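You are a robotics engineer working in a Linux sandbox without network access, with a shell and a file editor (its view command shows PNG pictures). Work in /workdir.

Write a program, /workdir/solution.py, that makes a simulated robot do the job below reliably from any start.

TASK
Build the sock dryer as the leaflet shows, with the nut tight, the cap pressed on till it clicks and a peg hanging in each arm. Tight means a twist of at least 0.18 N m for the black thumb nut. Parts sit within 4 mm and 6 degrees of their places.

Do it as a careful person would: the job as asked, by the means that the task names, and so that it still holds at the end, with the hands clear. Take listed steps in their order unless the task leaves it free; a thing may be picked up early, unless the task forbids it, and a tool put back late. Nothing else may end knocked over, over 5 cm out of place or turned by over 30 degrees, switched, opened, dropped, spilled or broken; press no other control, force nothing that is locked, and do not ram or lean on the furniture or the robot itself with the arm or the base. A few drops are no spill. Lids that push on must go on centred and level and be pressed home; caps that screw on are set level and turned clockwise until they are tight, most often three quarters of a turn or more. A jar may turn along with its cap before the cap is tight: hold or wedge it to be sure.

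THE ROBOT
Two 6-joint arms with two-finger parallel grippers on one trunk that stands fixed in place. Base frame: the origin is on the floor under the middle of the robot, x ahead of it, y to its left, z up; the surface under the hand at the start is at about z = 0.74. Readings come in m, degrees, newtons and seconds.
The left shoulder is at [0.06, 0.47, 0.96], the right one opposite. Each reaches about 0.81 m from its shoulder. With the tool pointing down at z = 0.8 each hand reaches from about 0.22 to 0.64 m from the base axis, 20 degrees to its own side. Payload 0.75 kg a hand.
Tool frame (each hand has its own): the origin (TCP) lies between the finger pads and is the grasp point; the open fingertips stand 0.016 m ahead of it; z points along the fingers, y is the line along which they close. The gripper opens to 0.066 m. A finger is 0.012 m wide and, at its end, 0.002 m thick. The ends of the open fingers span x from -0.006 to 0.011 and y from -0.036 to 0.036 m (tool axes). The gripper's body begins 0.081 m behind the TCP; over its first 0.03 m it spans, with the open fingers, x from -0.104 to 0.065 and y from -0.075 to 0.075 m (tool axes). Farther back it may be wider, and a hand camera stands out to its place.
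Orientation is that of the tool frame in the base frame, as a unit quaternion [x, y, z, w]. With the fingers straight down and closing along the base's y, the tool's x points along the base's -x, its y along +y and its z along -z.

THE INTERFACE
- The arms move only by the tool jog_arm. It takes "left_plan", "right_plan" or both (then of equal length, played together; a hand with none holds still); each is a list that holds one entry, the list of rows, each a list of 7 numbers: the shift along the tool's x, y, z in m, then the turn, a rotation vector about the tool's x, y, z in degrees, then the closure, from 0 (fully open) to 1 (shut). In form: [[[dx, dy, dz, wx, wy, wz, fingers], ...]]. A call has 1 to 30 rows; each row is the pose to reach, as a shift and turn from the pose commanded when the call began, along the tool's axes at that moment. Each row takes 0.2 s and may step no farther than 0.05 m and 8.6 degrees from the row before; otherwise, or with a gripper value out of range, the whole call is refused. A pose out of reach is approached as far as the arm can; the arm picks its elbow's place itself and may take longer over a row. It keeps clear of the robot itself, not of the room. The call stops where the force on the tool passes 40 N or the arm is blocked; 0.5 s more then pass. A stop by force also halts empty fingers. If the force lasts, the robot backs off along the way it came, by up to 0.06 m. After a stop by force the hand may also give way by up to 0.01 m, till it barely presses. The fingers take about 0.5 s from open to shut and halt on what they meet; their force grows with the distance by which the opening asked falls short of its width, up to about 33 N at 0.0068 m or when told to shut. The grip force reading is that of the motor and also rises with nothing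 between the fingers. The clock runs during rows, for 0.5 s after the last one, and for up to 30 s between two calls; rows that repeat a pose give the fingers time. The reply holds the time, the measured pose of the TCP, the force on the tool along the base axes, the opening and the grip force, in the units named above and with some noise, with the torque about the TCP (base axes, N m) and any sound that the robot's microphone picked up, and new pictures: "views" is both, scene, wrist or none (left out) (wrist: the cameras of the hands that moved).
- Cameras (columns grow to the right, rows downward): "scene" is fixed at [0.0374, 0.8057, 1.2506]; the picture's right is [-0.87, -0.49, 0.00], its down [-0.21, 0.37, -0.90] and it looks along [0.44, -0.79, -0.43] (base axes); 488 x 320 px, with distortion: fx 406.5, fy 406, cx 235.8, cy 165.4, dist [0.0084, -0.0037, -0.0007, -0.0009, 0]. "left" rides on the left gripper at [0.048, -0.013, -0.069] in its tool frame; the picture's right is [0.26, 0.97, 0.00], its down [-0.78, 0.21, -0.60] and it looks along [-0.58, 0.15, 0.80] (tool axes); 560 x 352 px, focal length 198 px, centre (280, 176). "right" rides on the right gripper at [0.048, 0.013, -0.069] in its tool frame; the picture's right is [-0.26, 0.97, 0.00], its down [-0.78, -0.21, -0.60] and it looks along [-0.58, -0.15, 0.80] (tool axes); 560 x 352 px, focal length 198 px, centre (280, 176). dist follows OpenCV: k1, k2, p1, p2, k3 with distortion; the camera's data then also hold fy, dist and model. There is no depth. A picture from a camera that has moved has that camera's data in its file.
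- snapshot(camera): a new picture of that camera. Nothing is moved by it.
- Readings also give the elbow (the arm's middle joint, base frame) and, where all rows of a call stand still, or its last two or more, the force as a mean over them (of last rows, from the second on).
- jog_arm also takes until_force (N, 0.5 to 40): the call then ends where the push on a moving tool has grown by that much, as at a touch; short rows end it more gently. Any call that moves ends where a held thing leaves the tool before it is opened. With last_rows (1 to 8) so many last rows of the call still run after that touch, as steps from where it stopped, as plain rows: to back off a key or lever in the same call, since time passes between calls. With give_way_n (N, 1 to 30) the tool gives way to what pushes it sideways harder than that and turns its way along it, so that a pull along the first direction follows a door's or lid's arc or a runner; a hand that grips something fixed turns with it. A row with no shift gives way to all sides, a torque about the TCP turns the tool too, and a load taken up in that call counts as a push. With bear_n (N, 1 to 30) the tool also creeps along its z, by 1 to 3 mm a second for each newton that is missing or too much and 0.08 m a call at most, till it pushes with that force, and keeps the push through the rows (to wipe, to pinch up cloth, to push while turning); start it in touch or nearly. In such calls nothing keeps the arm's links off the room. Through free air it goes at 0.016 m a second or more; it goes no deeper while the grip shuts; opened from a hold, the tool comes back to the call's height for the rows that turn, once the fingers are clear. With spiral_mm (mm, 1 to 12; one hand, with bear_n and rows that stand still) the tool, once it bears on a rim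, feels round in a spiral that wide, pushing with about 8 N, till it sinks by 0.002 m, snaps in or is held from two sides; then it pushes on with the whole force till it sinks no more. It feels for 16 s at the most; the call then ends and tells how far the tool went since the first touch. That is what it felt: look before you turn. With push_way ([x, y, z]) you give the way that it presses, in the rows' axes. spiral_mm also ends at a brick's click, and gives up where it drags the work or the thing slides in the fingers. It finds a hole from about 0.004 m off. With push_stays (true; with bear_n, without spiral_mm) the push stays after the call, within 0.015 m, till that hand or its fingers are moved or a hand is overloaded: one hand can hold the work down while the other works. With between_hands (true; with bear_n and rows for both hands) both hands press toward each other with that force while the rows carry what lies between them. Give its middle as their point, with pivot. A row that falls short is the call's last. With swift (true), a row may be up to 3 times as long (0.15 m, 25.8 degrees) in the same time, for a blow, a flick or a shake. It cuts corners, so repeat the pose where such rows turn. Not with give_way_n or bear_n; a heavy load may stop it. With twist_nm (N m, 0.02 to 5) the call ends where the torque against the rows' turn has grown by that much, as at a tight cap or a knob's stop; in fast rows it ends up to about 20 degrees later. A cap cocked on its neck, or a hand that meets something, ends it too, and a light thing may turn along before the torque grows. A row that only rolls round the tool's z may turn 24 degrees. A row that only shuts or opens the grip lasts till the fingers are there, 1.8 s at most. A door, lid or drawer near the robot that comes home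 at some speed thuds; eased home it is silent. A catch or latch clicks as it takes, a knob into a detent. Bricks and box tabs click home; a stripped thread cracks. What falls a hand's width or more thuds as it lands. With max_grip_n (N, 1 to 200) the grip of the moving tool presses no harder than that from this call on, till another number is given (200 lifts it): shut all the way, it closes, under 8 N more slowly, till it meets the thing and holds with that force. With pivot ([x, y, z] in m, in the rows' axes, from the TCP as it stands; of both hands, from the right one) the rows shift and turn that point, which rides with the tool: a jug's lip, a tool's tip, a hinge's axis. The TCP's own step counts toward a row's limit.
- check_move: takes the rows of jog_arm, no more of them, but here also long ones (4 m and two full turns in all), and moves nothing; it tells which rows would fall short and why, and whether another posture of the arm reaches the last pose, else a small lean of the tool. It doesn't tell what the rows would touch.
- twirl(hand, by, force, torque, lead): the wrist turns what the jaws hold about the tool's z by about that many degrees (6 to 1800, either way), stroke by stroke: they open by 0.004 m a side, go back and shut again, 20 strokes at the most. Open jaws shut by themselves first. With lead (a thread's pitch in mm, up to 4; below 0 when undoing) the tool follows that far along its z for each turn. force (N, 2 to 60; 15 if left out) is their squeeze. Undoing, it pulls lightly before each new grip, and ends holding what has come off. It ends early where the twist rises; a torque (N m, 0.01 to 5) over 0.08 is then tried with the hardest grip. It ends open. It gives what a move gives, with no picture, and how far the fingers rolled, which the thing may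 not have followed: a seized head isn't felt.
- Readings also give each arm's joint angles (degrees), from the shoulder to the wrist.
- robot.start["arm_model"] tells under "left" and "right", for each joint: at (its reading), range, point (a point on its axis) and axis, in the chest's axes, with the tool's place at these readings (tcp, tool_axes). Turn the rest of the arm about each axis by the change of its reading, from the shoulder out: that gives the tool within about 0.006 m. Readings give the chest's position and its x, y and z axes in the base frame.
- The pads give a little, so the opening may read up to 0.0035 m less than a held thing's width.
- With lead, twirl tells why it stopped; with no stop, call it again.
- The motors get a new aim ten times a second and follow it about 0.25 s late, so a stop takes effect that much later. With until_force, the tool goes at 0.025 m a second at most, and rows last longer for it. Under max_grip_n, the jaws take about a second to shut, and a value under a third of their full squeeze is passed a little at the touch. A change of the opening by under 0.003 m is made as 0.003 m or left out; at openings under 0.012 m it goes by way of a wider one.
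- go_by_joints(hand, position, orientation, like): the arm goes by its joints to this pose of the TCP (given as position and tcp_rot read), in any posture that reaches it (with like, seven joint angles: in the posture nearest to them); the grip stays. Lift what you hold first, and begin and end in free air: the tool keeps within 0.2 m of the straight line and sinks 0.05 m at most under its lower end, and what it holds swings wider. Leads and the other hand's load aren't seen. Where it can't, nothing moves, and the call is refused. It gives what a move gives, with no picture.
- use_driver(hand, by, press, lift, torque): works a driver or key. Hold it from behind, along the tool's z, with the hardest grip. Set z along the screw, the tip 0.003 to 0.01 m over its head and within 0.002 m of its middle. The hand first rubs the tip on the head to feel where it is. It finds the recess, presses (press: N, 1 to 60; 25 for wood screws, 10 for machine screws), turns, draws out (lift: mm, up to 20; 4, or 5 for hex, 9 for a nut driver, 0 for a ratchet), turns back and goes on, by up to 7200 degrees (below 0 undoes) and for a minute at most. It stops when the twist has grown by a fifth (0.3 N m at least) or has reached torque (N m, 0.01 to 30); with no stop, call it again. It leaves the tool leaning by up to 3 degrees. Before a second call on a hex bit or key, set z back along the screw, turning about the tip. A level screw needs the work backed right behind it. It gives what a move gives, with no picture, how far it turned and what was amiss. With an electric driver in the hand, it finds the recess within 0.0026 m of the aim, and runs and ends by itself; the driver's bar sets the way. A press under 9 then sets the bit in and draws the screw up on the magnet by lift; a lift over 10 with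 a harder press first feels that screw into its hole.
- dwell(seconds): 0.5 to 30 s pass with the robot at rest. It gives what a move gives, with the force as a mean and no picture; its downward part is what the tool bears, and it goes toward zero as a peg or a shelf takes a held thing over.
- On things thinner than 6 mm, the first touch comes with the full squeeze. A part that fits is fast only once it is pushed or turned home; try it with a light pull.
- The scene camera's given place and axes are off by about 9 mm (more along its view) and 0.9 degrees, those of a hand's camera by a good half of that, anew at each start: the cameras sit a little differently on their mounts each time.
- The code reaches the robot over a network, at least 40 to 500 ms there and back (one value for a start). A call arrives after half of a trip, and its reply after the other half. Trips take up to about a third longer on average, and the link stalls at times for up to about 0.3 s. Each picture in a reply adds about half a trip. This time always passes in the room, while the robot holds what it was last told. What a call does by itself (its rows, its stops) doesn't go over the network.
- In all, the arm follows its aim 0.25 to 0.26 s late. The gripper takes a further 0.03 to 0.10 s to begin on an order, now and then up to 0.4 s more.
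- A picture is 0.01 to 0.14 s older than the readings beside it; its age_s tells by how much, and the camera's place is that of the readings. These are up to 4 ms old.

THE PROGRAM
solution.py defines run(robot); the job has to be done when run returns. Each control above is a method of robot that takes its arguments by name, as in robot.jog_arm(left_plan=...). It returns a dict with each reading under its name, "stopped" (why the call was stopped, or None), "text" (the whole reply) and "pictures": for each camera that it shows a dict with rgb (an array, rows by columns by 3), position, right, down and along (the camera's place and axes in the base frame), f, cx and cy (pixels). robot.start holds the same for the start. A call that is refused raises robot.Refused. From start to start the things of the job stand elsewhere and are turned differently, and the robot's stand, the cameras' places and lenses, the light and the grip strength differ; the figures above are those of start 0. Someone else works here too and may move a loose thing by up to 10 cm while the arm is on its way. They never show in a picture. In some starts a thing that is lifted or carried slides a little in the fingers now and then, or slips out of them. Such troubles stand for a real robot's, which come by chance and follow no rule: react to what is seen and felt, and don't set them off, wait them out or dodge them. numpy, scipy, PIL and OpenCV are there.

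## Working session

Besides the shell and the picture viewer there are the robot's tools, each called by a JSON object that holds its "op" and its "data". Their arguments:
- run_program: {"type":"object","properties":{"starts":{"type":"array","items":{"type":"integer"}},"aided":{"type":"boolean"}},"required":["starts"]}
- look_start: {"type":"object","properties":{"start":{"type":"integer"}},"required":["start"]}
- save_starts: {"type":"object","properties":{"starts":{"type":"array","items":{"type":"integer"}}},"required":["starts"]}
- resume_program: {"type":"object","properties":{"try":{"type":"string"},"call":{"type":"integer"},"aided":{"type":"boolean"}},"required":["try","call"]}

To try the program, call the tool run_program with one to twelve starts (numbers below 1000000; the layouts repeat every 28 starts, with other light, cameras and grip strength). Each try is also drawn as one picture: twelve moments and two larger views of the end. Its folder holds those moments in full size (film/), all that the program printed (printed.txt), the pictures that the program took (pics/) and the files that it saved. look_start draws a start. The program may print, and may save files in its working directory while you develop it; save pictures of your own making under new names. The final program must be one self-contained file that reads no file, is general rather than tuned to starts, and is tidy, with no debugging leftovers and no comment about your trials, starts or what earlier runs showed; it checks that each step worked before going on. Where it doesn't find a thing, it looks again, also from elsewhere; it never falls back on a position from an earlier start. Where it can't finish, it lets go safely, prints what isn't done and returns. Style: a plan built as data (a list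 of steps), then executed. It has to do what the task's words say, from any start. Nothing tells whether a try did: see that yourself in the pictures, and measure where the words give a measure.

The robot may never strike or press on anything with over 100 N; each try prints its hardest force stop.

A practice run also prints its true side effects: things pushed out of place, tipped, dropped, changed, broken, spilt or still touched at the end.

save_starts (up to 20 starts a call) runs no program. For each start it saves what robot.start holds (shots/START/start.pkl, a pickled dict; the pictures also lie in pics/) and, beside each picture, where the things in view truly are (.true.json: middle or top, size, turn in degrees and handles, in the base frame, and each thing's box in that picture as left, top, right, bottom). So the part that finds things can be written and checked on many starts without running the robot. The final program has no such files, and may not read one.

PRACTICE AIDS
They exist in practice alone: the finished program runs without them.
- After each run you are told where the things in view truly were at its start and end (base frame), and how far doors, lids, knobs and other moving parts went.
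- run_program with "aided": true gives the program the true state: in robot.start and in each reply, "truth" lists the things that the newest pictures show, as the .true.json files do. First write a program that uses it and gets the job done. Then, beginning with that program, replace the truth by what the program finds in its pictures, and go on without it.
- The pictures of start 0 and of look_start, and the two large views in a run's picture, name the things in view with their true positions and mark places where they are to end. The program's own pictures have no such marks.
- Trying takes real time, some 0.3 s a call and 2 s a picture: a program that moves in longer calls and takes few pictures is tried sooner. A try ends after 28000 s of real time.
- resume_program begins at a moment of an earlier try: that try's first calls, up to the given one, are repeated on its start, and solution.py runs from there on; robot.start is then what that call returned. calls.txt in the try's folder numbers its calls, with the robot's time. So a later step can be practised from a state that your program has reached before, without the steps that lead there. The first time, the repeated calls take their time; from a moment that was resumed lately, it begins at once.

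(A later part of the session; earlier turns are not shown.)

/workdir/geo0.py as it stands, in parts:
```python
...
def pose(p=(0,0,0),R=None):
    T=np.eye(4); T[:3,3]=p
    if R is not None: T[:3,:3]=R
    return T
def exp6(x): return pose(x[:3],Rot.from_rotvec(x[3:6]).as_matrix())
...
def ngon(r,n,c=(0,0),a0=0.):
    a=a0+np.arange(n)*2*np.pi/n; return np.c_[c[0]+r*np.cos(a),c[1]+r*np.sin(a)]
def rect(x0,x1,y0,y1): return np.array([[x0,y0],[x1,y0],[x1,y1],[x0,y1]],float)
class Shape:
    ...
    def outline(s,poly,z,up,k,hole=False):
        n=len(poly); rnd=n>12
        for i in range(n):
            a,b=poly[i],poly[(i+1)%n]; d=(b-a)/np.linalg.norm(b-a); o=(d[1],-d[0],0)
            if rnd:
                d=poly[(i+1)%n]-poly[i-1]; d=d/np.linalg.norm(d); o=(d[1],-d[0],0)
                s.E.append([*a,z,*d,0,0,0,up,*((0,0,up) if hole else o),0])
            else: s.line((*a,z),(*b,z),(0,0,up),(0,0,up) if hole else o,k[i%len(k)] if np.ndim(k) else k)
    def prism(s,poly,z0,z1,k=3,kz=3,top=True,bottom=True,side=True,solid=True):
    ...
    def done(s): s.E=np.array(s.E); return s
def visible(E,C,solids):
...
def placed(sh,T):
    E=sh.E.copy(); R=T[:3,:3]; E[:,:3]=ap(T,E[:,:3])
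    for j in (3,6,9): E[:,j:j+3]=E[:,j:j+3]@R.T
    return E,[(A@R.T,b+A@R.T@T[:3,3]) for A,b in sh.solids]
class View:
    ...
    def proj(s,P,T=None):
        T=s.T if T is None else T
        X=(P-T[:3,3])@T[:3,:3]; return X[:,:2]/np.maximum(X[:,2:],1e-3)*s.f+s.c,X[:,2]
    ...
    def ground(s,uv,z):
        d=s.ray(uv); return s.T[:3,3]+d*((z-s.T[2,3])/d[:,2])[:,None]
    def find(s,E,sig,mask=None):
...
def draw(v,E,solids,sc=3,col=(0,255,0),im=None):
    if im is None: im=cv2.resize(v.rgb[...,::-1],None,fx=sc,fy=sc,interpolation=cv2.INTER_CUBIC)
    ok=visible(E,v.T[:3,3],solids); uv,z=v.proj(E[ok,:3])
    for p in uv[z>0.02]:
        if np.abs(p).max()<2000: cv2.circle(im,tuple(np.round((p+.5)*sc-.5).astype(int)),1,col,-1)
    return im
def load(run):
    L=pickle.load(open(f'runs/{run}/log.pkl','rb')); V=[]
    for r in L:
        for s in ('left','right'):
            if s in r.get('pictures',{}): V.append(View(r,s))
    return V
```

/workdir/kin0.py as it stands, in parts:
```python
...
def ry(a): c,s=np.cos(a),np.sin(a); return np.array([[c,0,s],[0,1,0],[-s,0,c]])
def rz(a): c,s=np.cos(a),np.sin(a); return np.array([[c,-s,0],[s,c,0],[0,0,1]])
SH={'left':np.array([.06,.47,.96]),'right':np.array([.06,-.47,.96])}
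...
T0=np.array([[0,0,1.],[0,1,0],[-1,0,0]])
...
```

View /workdir/v/a.png

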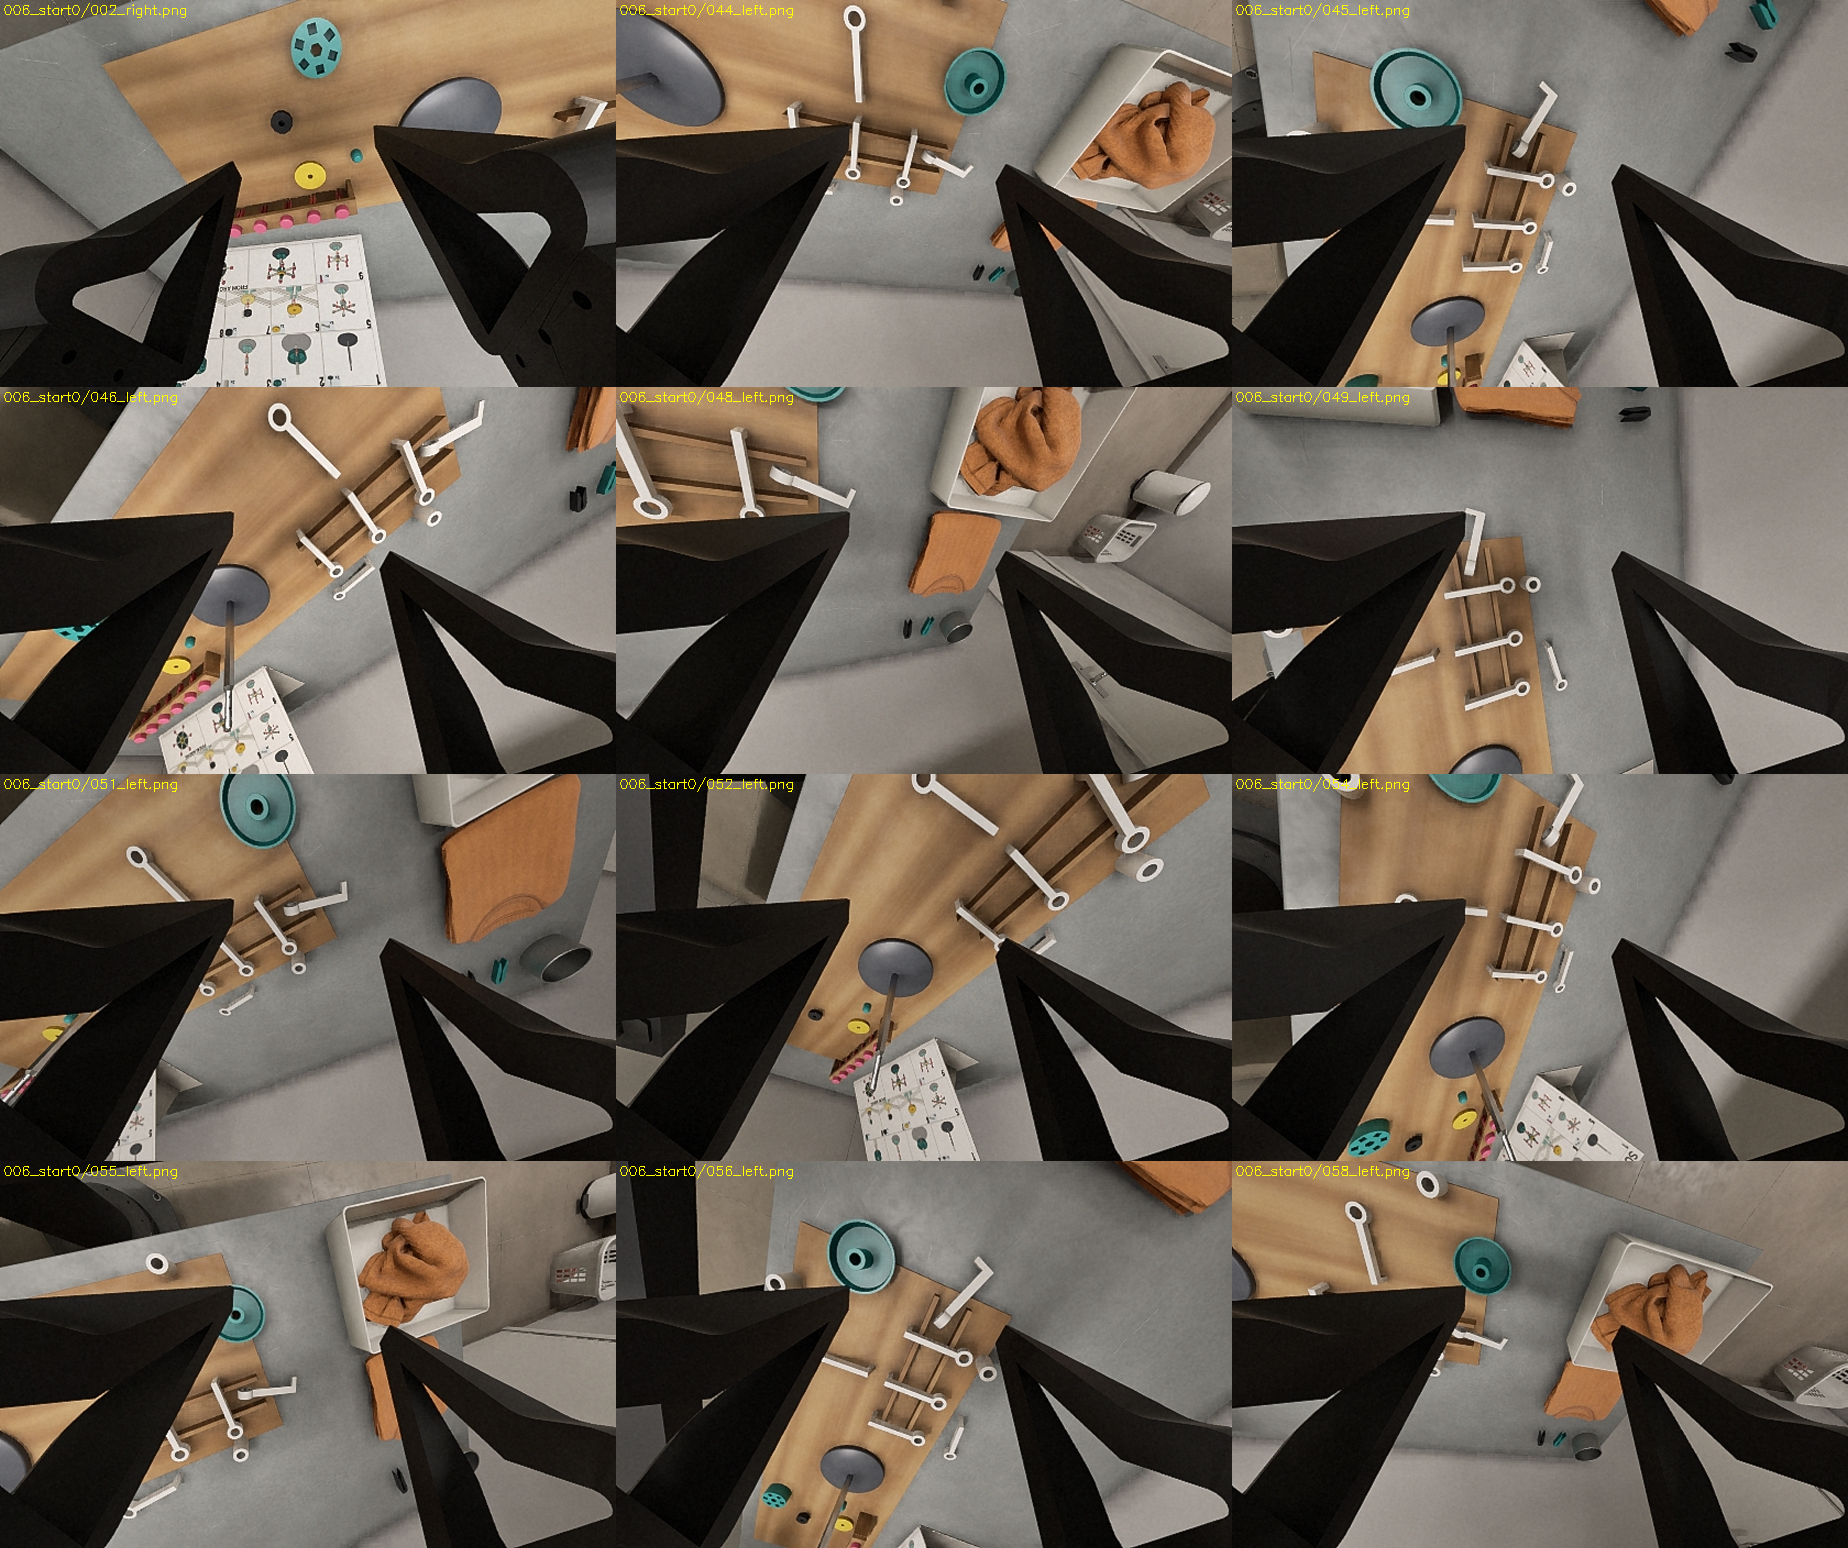

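```bash
cd /workdir; cat > t1.py <<'E'
from geo0 import *
from scipy.optimize import least_squares
V=load('006_start0')
def fix(i,org,pts):
    v=V[i]; uv=(np.array([p[0] for p in pts],float)-org)/1.1; P=np.array([p[1] for p in pts])
    r=least_squares(lambda x:np.r_[(v.proj(P,v.T0@exp6(x))[0]-uv).ravel(),x[:3]/0.01,x[3:]/0.06],np.zeros(6))
    v.T=v.T0@exp6(r.x); v.org=np.array(org); print(i,'d',(v.T[:3,3]-v.T0[:3,3])*1000,Rot.from_matrix(v.T[:3,:3]@v.T0[:3,:3].T).as_rotvec(degrees=True),np.abs(r.fun).max())
def g(i,n,uv,z): print('  ',n,V[i].ground((np.array(uv,float)-V[i].org)/1.1,z)[0])
pg=lambda k:(0.561,-0.255-0.047*k,0.819)
fix(2,(0,0),[((317,48),(.339,-.248,.773)),((342,213),pg(0)),((314,217),pg(1)),((287,222),pg(2)),((261,227),pg(3))])
for n,uv,z in [('corner',(103,65),.749),('nut',(282,123),.761),('disc',(310,176),.757),('cap',(357,157),.765),('base',(451,115),.759),('baseedge',(502,105),.759),('far',(375,203),.749)]: g(2,n,uv,z)
ring=lambda y:(.576,y,.784)
fix(39,(616,1161),[((964,1358),ring(.279)),((938,1404),ring(.187)),((918,1440),ring(.095)),((857,1259),(.388,.349,.791)),((776,1499),(.339,-.248,.773)),((988,1374),(.618,.274,.791))])
for n,uv,z in [('c1',(800,1221),.749),('c2',(1012,1316),.749),('base',(852,1468),.759),('baseedge',(885,1468),.759),('rail1',(933,1296),.77),('rail2',(962,1311),.77),('rail1b',(873,1425),.77),('rail2b',(895,1440),.77)]: g(39,n,uv,z)
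fix(33,(0,387),[((426,496),ring(.279)),((378,536),ring(.187)),((336,571),ring(.095)),((434,519),(.618,.274,.791)),((206,686),pg(0))])
for n,uv,z in [('base',(230,596),.759),('rail1',(297,533),.77),('rail2',(315,559),.77),('rail1b',(443,421),.77)]: g(33,n,uv,z)
E
python3 t1.py
```

```text
2 d [-3.446   3.8004  8.1796] [-0.3628 -2.6318  1.7591] 0.9166331303473022
   corner [ 0.2939 -0.5206  0.749 ]
   nut [ 0.4174 -0.3166  0.761 ]
   disc [ 0.5205 -0.2989  0.757 ]
   cap [ 0.4973 -0.2161  0.765 ]
   base [ 0.4643 -0.0772  0.759 ]
   baseedge [ 0.4663 -0.0101  0.759 ]
   far [ 0.6191 -0.1897  0.749 ]
39 d [ 86.3297  23.2416 -61.4544] [-18.7862  -2.758  -51.3042] 12.875355627358866
   c1 [0.292  0.3589 0.749 ]
   c2 [0.6212 0.362  0.749 ]
   base [ 0.4848 -0.0778  0.759 ]
   baseedge [ 0.5526 -0.0464  0.759 ]
   rail1 [0.493  0.3439 0.77  ]
   rail2 [0.5408 0.3413 0.77  ]
   rail1b [0.4884 0.0759 0.77  ]
   rail2b [0.5406 0.0562 0.77  ]
33 d [ 4.4156 -1.643   2.5965] [ 1.5172 -3.3729 -0.8503] 0.7065158571619238
   base [ 0.4813 -0.0763  0.759 ]
   rail1 [0.476  0.0942 0.77  ]
   rail2 [0.5359 0.0827 0.77  ]
   rail1b [0.5036 0.3406 0.77  ]
```

```bash
cd /workdir; sed -i 's/fix(39,/fix(40,/; s/g(39,/g(40,/' t1.py; python3 t1.py | sed -n 9,18p
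cat > model0.py <<'E'
from geo0 import *
G0=dict(bx0=.293,bx1=.617,by0=-.522,by1=.352,
 r1=.502,r2=.546,rw=.008,ry0=.075,ry1=.345,rz=.770,
 kx=.561,kw=.032,ky0=-.513,ky1=-.232,kz=.809,kt=.006,kl=.006,
 mx=.465,my=-.078,br=.068,bz=.759,hex=.0068,hz=.905,sz=.955,sr=.003,myaw=0.,
 hr=.029,hh=.024,hb=.0072,so=.0195,sa=.005,sb=.005,
 sl=.013,slh=.042,slb=.0075,
 dr=.045,dri=.042,dh=.018,df=.003,dboss=.013,dbore=.0075,
 aw=.004,ah=.014,ar=.013,ab=.0075,at=.009,
 cr=.024,ch=.008,cb=.0035,nr=.015,nh=.012,nb=.004,pr=.0115,ph=.010,kr=.007,kh=.016)
def shapes(g):
    g=type('g',(),g); S={}
    s=Shape(); s.prism(rect(g.bx0,g.bx1,g.by0,g.by1),.740,.749,k=[25,70],kz=1,bottom=False,side=False)
    for x in (g.r1,g.r2): s.prism(rect(x-g.rw/2,x+g.rw/2,g.ry0,g.ry1),.749,g.rz,k=[2,25],kz=3,bottom=False)
    s.prism(rect(g.kx-g.kw/2,g.kx+g.kw/2,g.ky0,g.ky1),g.kz-g.kt,g.kz,k=[4,25],kz=1)
    for y in (g.ky0,g.ky1-g.kl): s.prism(rect(g.kx-g.kw/2,g.kx+g.kw/2,y,y+g.kl),.749,g.kz-g.kt,kz=6,top=False,bottom=False)
    S['board']=s.done()
    s=Shape(); s.prism(ngon(g.br,64,(g.mx,g.my)),.749,g.bz,kz=1,bottom=False)
    s.prism(ngon(g.hex,6,(g.mx,g.my),g.myaw),g.bz,g.hz,k=1,kz=20,bottom=False)
    s.prism(ngon(g.sr,16,(g.mx,g.my)),g.hz+.005,g.sz,kz=10,bottom=False); S['base']=s.done()
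    s=Shape(); s.prism(ngon(g.hr,48),-g.hh/2,g.hh/2,bottom=False); s.outline(ngon(g.hb,6,a0=np.pi/6),g.hh/2,1,3,True)
    for i in range(6): s.outline(rect(g.so-g.sa,g.so+g.sa,-g.sb,g.sb)@rz(i*np.pi/3)[:2,:2].T,g.hh/2,1,3,True)
    S['hub']=s.done()
    s=Shape(); s.prism(ngon(g.sl,32),-g.slh/2,g.slh/2,kz=8,bottom=False); s.outline(ngon(g.slb,24),g.slh/2,1,1,True); S['sleeve']=s.done()
    s=Shape(); s.prism(ngon(g.dr,64),-.021,-.021+g.dh,solid=False,bottom=False); s.outline(ngon(g.dri,64),-.021+g.dh,1,1,True); s.outline(ngon(g.dri,64),-.021+g.df,1,1,True)
    s.prism(ngon(g.dboss,32),-.021+g.df,.021,kz=8,bottom=False); s.outline(ngon(g.dbore,24),.021,1,1,True)
    s.prism(ngon(g.dr,24),-.021,-.021+g.df,top=False,bottom=False,side=False)
    for i in range(16): s.prism(rect(.0425,.045,-.009,.009)@rz(i*np.pi/8)[:2,:2].T,-.021,-.021+g.dh,top=False,bottom=False,side=False)
    S['dish']=s.done()
    s=Shape(); s.prism(rect(-.055,.055-2*g.ar+.001,-g.aw,g.aw),.016-g.ah,.016,k=[16,0,16,2],side=False)
    s.prism(rect(-.055,-.055+g.at,-g.aw,g.aw),-.016,.016-g.ah,k=2,kz=5,top=False)
    s.prism(ngon(g.ar,32,(.055-g.ar,0)),.016-g.ah,.016); s.outline(ngon(g.ab,24,(.055-g.ar,0)),.016,1,1,True); S['arm']=s.done()
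    s=Shape(); s.prism(ngon(g.cr,48),0,g.ch,kz=1,bottom=False); s.outline(ngon(g.cb,16),g.ch,1,1,True); S['disc']=s.done()
    s=Shape(); s.prism(ngon(g.nr,36),0,g.nh,kz=2);  S['nut']=s.done()
    s=Shape(); s.prism(ngon(g.kr,24),0,g.kh,kz=5,top=False);  S['cap']=s.done()
    s=Shape(); s.prism(ngon(g.pr,24),.03-g.ph,.029,kz=3);  S['peg']=s.done()
    return S
def P(x,y,z,yaw=0,pitch=0): return pose((x,y,z),rz(np.radians(yaw))@ry(np.radians(pitch)))
B0=[('board',np.eye(4)),('base',np.eye(4)),('hub',P(.339,-.248,.761,121)),('dish',P(.388,.349,.770)),('sleeve',P(.296,.277,.770)),('sleeve',P(.618,.274,.770)),
 *[('arm',P(.534,y,.768)) for y in (.095,.187,.279)],('arm',P(.399,.180,.757,-171,10)),('arm',P(.651,.099,.748,-77,10)),
 *[('peg',P(.561,-.255-.047*k,.789)) for k in range(6)],('disc',P(.5205,-.299,.749)),('nut',P(.4174,-.3166,.749)),('cap',P(.497,-.216,.749))]
def scene(g,B):
    S=shapes(g); E=[];sol=[];own=[]
    for i,(n,T) in enumerate(B):
        e,s=placed(S[n],T); E.append(e); sol+=s; own+=[i]*len(e)
    return np.vstack(E),sol,np.array(own)
def finger_mask(v):
    m=(cv2.GaussianBlur(v.rgb,(0,0),1).max(2)<50).astype(np.uint8)
    return m
E
cat > t2.py <<'E'
from model0 import *
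from scipy.optimize import least_squares
V=load('006_start0')+load('005_start0')
E,sol,own=scene(G0,B0)
def fix(i,org,pts):
    v=V[i]; uv=(np.array([p[0] for p in pts],float)-org)/1.1; P=np.array([p[1] for p in pts])
    r=least_squares(lambda x:np.r_[(v.proj(P,v.T0@exp6(x))[0]-uv).ravel(),x[:3]/0.01,x[3:]/0.06],np.zeros(6)); return r.x
pg=lambda k:(0.561,-0.255-0.047*k,0.819); ring=lambda y:(.576,y,.784)
X={'right':fix(2,(0,0),[((317,48),(.339,-.248,.773)),((342,213),pg(0)),((314,217),pg(1)),((287,222),pg(2)),((261,227),pg(3))]),
'left':fix(33,(0,387),[((426,496),ring(.279)),((378,536),ring(.187)),((336,571),ring(.095)),((434,519),(.618,.274,.791)),((206,686),pg(0))])}
print(X)
for v in V: v.T=v.T0@exp6(X[v.side])
ims=[draw(V[i],E,sol,1.6) for i in (2,15,13,7,33,40,-3,-6)]
cv2.imwrite('v/a.png',np.vstack([np.hstack(ims[i:i+2]) for i in range(0,8,2)]))
E
python3 t2.py
```

```text
40 d [ 3.215  -9.2901  3.8864] [ 4.111  -1.1493 -0.1571] 1.0454318887265195
   c1 [0.2872 0.3591 0.749 ]
   c2 [0.6197 0.3601 0.749 ]
   base [ 0.4819 -0.073   0.759 ]
   baseedge [ 0.5484 -0.0377  0.759 ]
   rail1 [0.4962 0.3428 0.77  ]
   rail2 [0.5432 0.34   0.77  ]
   rail1b [0.4881 0.0776 0.77  ]
   rail2b [0.5389 0.0611 0.77  ]
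33 d [ 4.4156 -1.643   2.5965] [ 1.5172 -3.3729 -0.8503] 0.7065158571619238
{'right': array([ 0.0027,  0.0013, -0.0092, -0.0461,  0.0229, -0.0211]), 'left': array([ 0.002 ,  0.0049,  0.0009, -0.0303,  0.0409,  0.0424])}
```

View /workdir/v/a.png

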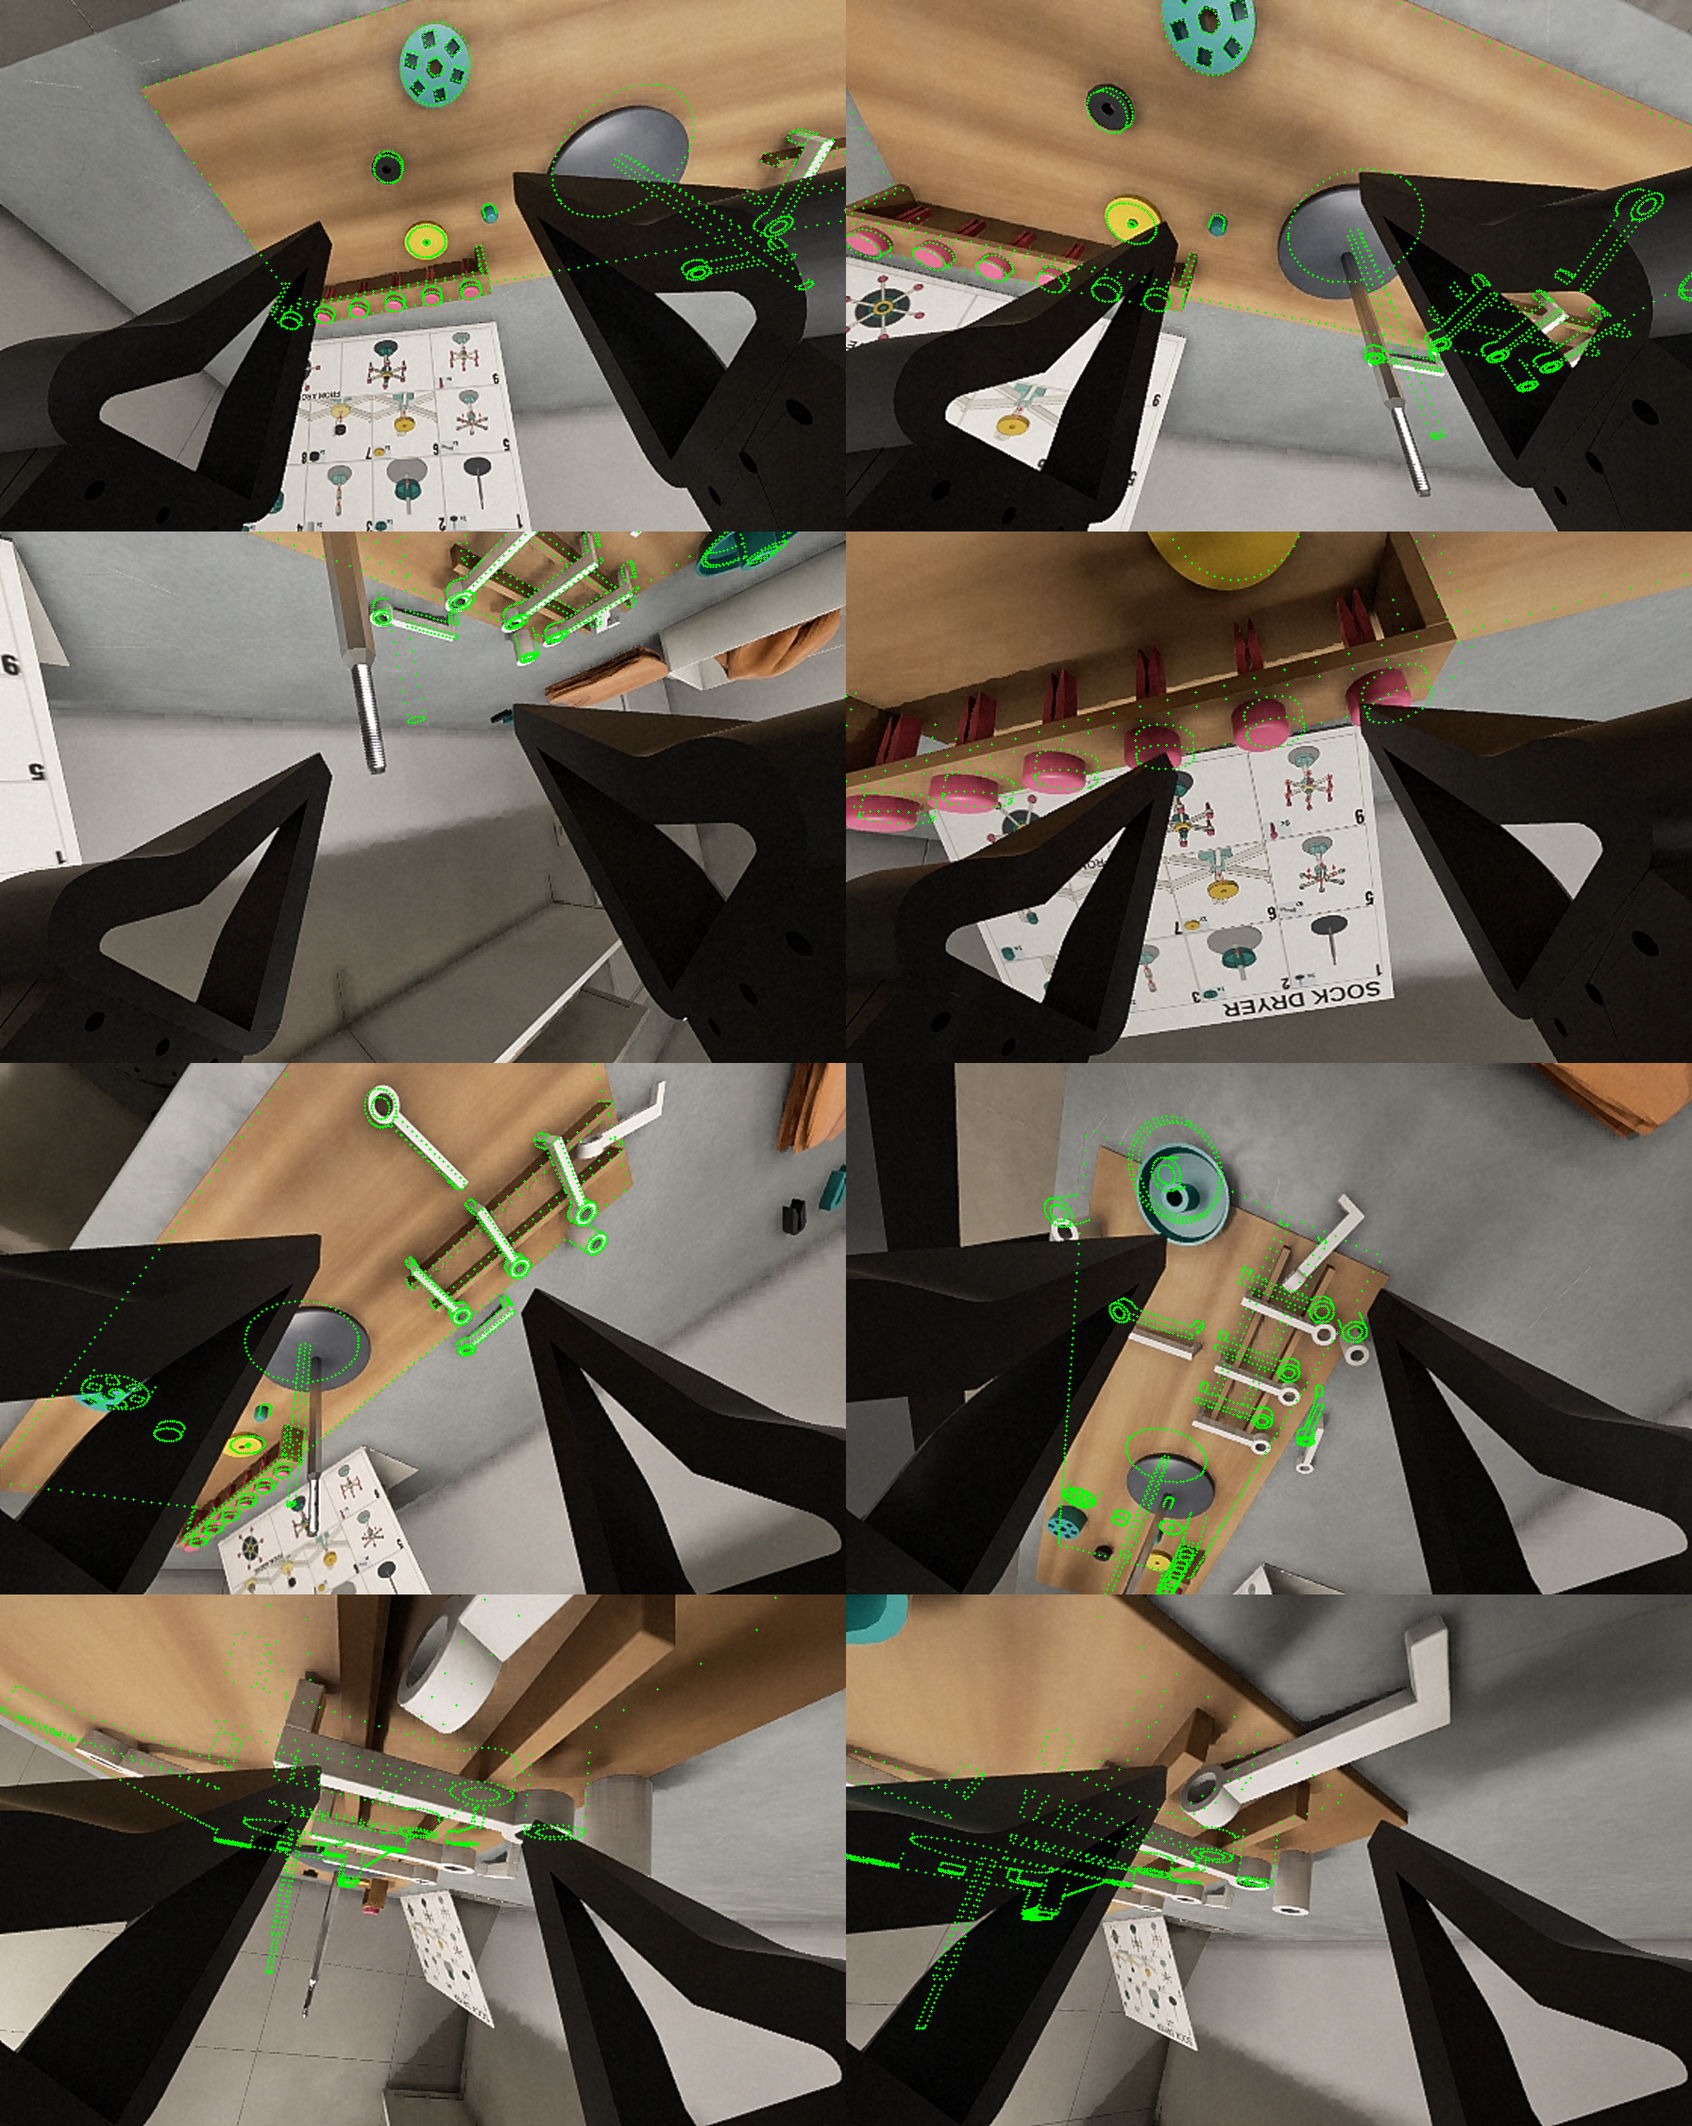

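```bash
cd /workdir; cat >> geo0.py <<'E'
def chamfer(v,mask):
    gx=cv2.Sobel(v.img,cv2.CV_32F,1,0)/8; gy=cv2.Sobel(v.img,cv2.CV_32F,0,1)/8
    k=(gx*gx+gy*gy).argmax(2)[...,None]; gx=np.take_along_axis(gx,k,2)[...,0]; gy=np.take_along_axis(gy,k,2)[...,0]
    e=(cv2.Canny((gx*8).astype(np.int16),(gy*8).astype(np.int16),25,50,L2gradient=True)>0)&~mask
    a=np.arctan2(gy,gx)%np.pi/np.pi*8
    return np.array([cv2.distanceTransform((~(e&(np.abs((a-b+4)%8-4)<1))).astype(np.uint8),cv2.DIST_L2,3) for b in range(8)])
def coarse(v,E,mask,span=5,step=0.8,tr=4):
    D=np.minimum(chamfer(v,mask),tr); D[:,mask]=tr*0.6; D=np.pad(D,((0,0),(1,1),(1,1)),constant_values=tr*0.6)
    uv,z=v.proj(E[:,:3]); t=v.proj(E[:,:3]+E[:,3:6]*1e-4)[0]-uv
    k=(z>0.03)&(np.abs(uv-v.c)<v.c+20).all(1); uv,t=uv[k],t[k]
    _,j=np.unique((uv//5).astype(int),axis=0,return_index=True); uv,t=uv[j],t[j]
    b=np.round(np.arctan2(t[:,0],-t[:,1])%np.pi/np.pi*8).astype(int)%8
    X=np.c_[(uv-v.c)/v.f,np.ones(len(uv))]; a=np.arange(-span,span+.01,step); W=np.array(np.meshgrid(a,a,a)).reshape(3,-1).T
    Rs=Rot.from_rotvec(W,degrees=True).as_matrix(); Y=np.einsum('nj,mjk->mnk',X,Rs); U=Y[...,:2]/Y[...,2:]*v.f+v.c+1.5
    s=D[b,np.clip(U[...,1].astype(int),0,D.shape[1]-1),np.clip(U[...,0].astype(int),0,D.shape[2]-1)].mean(1)
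    i=s.argmin(); return Rs[i],s[i],W[i]
E
cat > t3.py <<'E'
from model0 import *
import scipy.sparse as sp, scipy.sparse.linalg as spl, sys
V=load('006_start0')+[v for v in load('005_start0') if v.side=='left' or v.T[0,3]>0.26][2:]
M={s:cv2.dilate((np.percentile([v.rgb.max(2) for v in V if v.side==s],85,axis=0)<75).astype(np.uint8),np.ones((9,9)))>0 for s in SH}
X={'right':np.array([0.0027,0.0013,-0.0092,-0.0461,0.0229,-0.0211]),'left':np.array([0.002,0.003,0.0,0,0.02,0.02])}
g=dict(G0,mx=.48,my=-.078,hz=.935,sz=.975,pr=.0105,bx0=.29,bx1=.62,by1=.36,r1=.497,cr=.026)
B=list(B0); E,sol,own=scene(g,B)
for v in V:
    v.T=v.T0@exp6(X[v.side]); ok=visible(E,v.T[:3,3],sol)
    R,s,W=coarse(v,E[ok],M[v.side],5,0.7,5); v.T=v.T@pose(R=R)
keys=list(g); free=[i for i,(n,T) in enumerate(B) if i>1]
def jac_cam(v,Pw,n):
    Xc=(Pw-v.T[:3,3])@v.T[:3,:3]; z=Xc[:,2:]; a=np.c_[n*v.f/z,-(n*Xc[:,:2]).sum(1)*v.f/z[:,0]**2]
    return np.c_[-a,np.cross(a,Xc)],a@v.T[:3,:3].T
g00=dict(g); B00=list(B)
for it,(sig,geo) in enumerate([(5,0),(4,0),(3,0),(4,1),(4,1),(3,1),(3,1),(3,1),(2,1),(2,1),(1.5,1),(1.5,1),(1,1),(1,1)]):
    E,sol,own=scene(g,B); dG=np.array([(scene(dict(g,**{k:g[k]+1e-5}),B)[0][:,:3]-E[:,:3])/1e-5 for k in keys]) if geo else None
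    ng=len(keys); nb=6*len(B); N=ng+nb+6*len(V); H=np.zeros((N,N)); bb=np.zeros(N); st=[]
    for iv,v in enumerate(V):
        i0=np.flatnonzero(visible(E,v.T[:3,3],sol)); i,u,n,w=v.find(E[i0],sig,M[v.side]); i=i0[i]
        uv,z=v.proj(E[i,:3]); r=((u-uv)*n).sum(1); w=w/(1+(r/(sig*0.5))**2)/0.5**2*np.minimum(1,0.2/z)
        Jc,a=jac_cam(v,E[i,:3],n); J=np.zeros((len(i),ng+nb+6))
        if geo:
            J[:,:ng]=np.einsum('knj,nj->nk',dG[:,i],a)
            for b in free:
                k=own[i]==b; J[k,ng+6*b:ng+6*b+6]=np.c_[a[k],np.cross(E[i[k],:3]-B[b][1][:3,3],a[k])]
        J[:,-6:]=Jc; ix=np.r_[np.arange(ng+nb),ng+nb+6*iv+np.arange(6)]
        H[np.ix_(ix,ix)]+=J.T@(J*w[:,None]); bb[ix]+=J.T@(w*r); st.append((np.abs(r)<0.8).sum()/max(1,len(r)))
    pr=np.r_[[1/(.3 if k=='myaw' else .003)**2 for k in keys],np.zeros(nb),np.tile([1/.005**2]*3+[1/.03**2]*3,len(V))]
    for b,(n,T) in enumerate(B):
        s=np.array([.01,.01,1e-6,1e-6,1e-6,1e-6]) if n in('disc','nut','cap') else np.array([.0001]*3+([.01]*3 if n=='arm' and abs(T[2,2])<.999 else [1e-5,1e-5,.01 if n=='hub' else 1e-5]))
        if n=='peg': s[:2]=.0003
        pr[ng+6*b:ng+6*b+6]=1/s**2; bb[ng+6*b:ng+6*b+3]-=(T[:3,3]-B00[b][1][:3,3])/s[:3]**2
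    x=np.linalg.solve(H+np.diag(pr),bb)
    for j,k in enumerate(keys): g[k]+=x[j]
    B=[(n,pose(T[:3,3]+x[ng+6*b:][:3],Rot.from_rotvec(x[ng+6*b+3:][:3]).as_matrix()@T[:3,:3])) for b,(n,T) in enumerate(B)]
    for iv,v in enumerate(V): v.T=v.T@exp6(x[ng+nb+6*iv:][:6])
    print(it,np.round(np.mean(st),3),flush=True)
print({k:round(v,4) for k,v in g.items()}); print(np.round(st,2))
for n,T in B: print(n,T[:3,3])
for v,s in zip(V,st): v.score=s; del v.img
pickle.dump((g,B,V),open('ba0.pkl','wb'))
E,sol,own=scene(g,B)
ims=[draw(V[i],E,sol,1.6) for i in (2,15,13,7,33,40,-3,-6)]
cv2.imwrite('v/a.png',np.vstack([np.hstack(ims[i:i+2]) for i in range(0,8,2)]))
E
time python3 t3.py | sed 's/np.float64//g'
```

```text
0 0.356
1 0.466
2 0.533
3 0.535
4 0.64
5 0.713
6 0.736
7 0.75
8 0.794
9 0.804
10 0.832
11 0.841
12 0.87
13 0.873
{'bx0': (0.2906), 'bx1': (0.6201), 'by0': (-0.5196), 'by1': (0.3598), 'r1': (0.4955), 'r2': (0.5474), 'rw': (0.0048), 'ry0': (0.0768), 'ry1': (0.3452), 'rz': (0.7705), 'kx': (0.5611), 'kw': (0.034), 'ky0': (-0.5155), 'ky1': (-0.2305), 'kz': (0.8066), 'kt': (0.0074), 'kl': (0.0076), 'mx': (0.4858), 'my': (-0.0798), 'br': (0.0714), 'bz': (0.7604), 'hex': (0.0068), 'hz': (0.9312), 'sz': (0.9711), 'sr': (0.0006), 'myaw': (-0.014), 'hr': (0.029), 'hh': (0.0238), 'hb': (0.0072), 'so': (0.0201), 'sa': (0.0047), 'sb': (0.0047), 'sl': (0.013), 'slh': (0.0425), 'slb': (0.0071), 'dr': (0.0429), 'dri': (0.0429), 'dh': (0.0202), 'df': (-0.0004), 'dboss': (0.0127), 'dbore': (0.0073), 'aw': (0.0046), 'ah': (0.0133), 'ar': (0.013), 'ab': (0.0074), 'at': (0.0086), 'cr': (0.0269), 'ch': (0.0088), 'cb': (0.0045), 'nr': (0.0155), 'nh': (0.0151), 'nb': (0.004), 'pr': (0.011), 'ph': (0.0118), 'kr': (0.0087), 'kh': (0.016)}
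[0.88 0.91 0.95 0.91 0.86 0.9  0.89 0.82 0.84 0.88 0.9  0.8  0.85 0.85 0.95 0.86 0.93 0.92 0.93 0.94 0.93 0.94 0.88 0.93 0.92 0.91 0.9  0.92 0.96 0.87 0.93 0.89 0.92 0.8  0.93 0.9  0.9  0.74 0.87
 0.9  0.92 0.92 0.94 0.93 0.89 0.89 0.9  0.91 0.83 0.86 0.82 0.76 0.91 0.84 0.91 0.83 0.87 0.72 0.79 0.83 0.64 0.66 0.71 0.91 0.84]
board [0. 0. 0.]
base [0. 0. 0.]
hub [ 0.3388 -0.2478  0.761 ]
dish [0.3878 0.3491 0.7701]
sleeve [0.2958 0.2768 0.7701]
sleeve [0.618  0.274  0.7699]
arm [0.5343 0.0947 0.768 ]
arm [0.5342 0.1869 0.7682]
arm [0.5341 0.279  0.7681]
arm [0.3989 0.1803 0.757 ]
arm [0.651  0.0992 0.7477]
peg [ 0.5609 -0.2553  0.7888]
peg [ 0.5608 -0.3022  0.7888]
peg [ 0.5617 -0.3499  0.7887]
peg [ 0.5611 -0.3969  0.7888]
peg [ 0.5606 -0.4429  0.789 ]
peg [ 0.5607 -0.4899  0.7889]
disc [ 0.517  -0.2973  0.749 ]
nut [ 0.4143 -0.3154  0.749 ]
cap [ 0.496  -0.2152  0.749 ]
real	0m48.703s
user	1m8.783s
sys	0m1.065s
```

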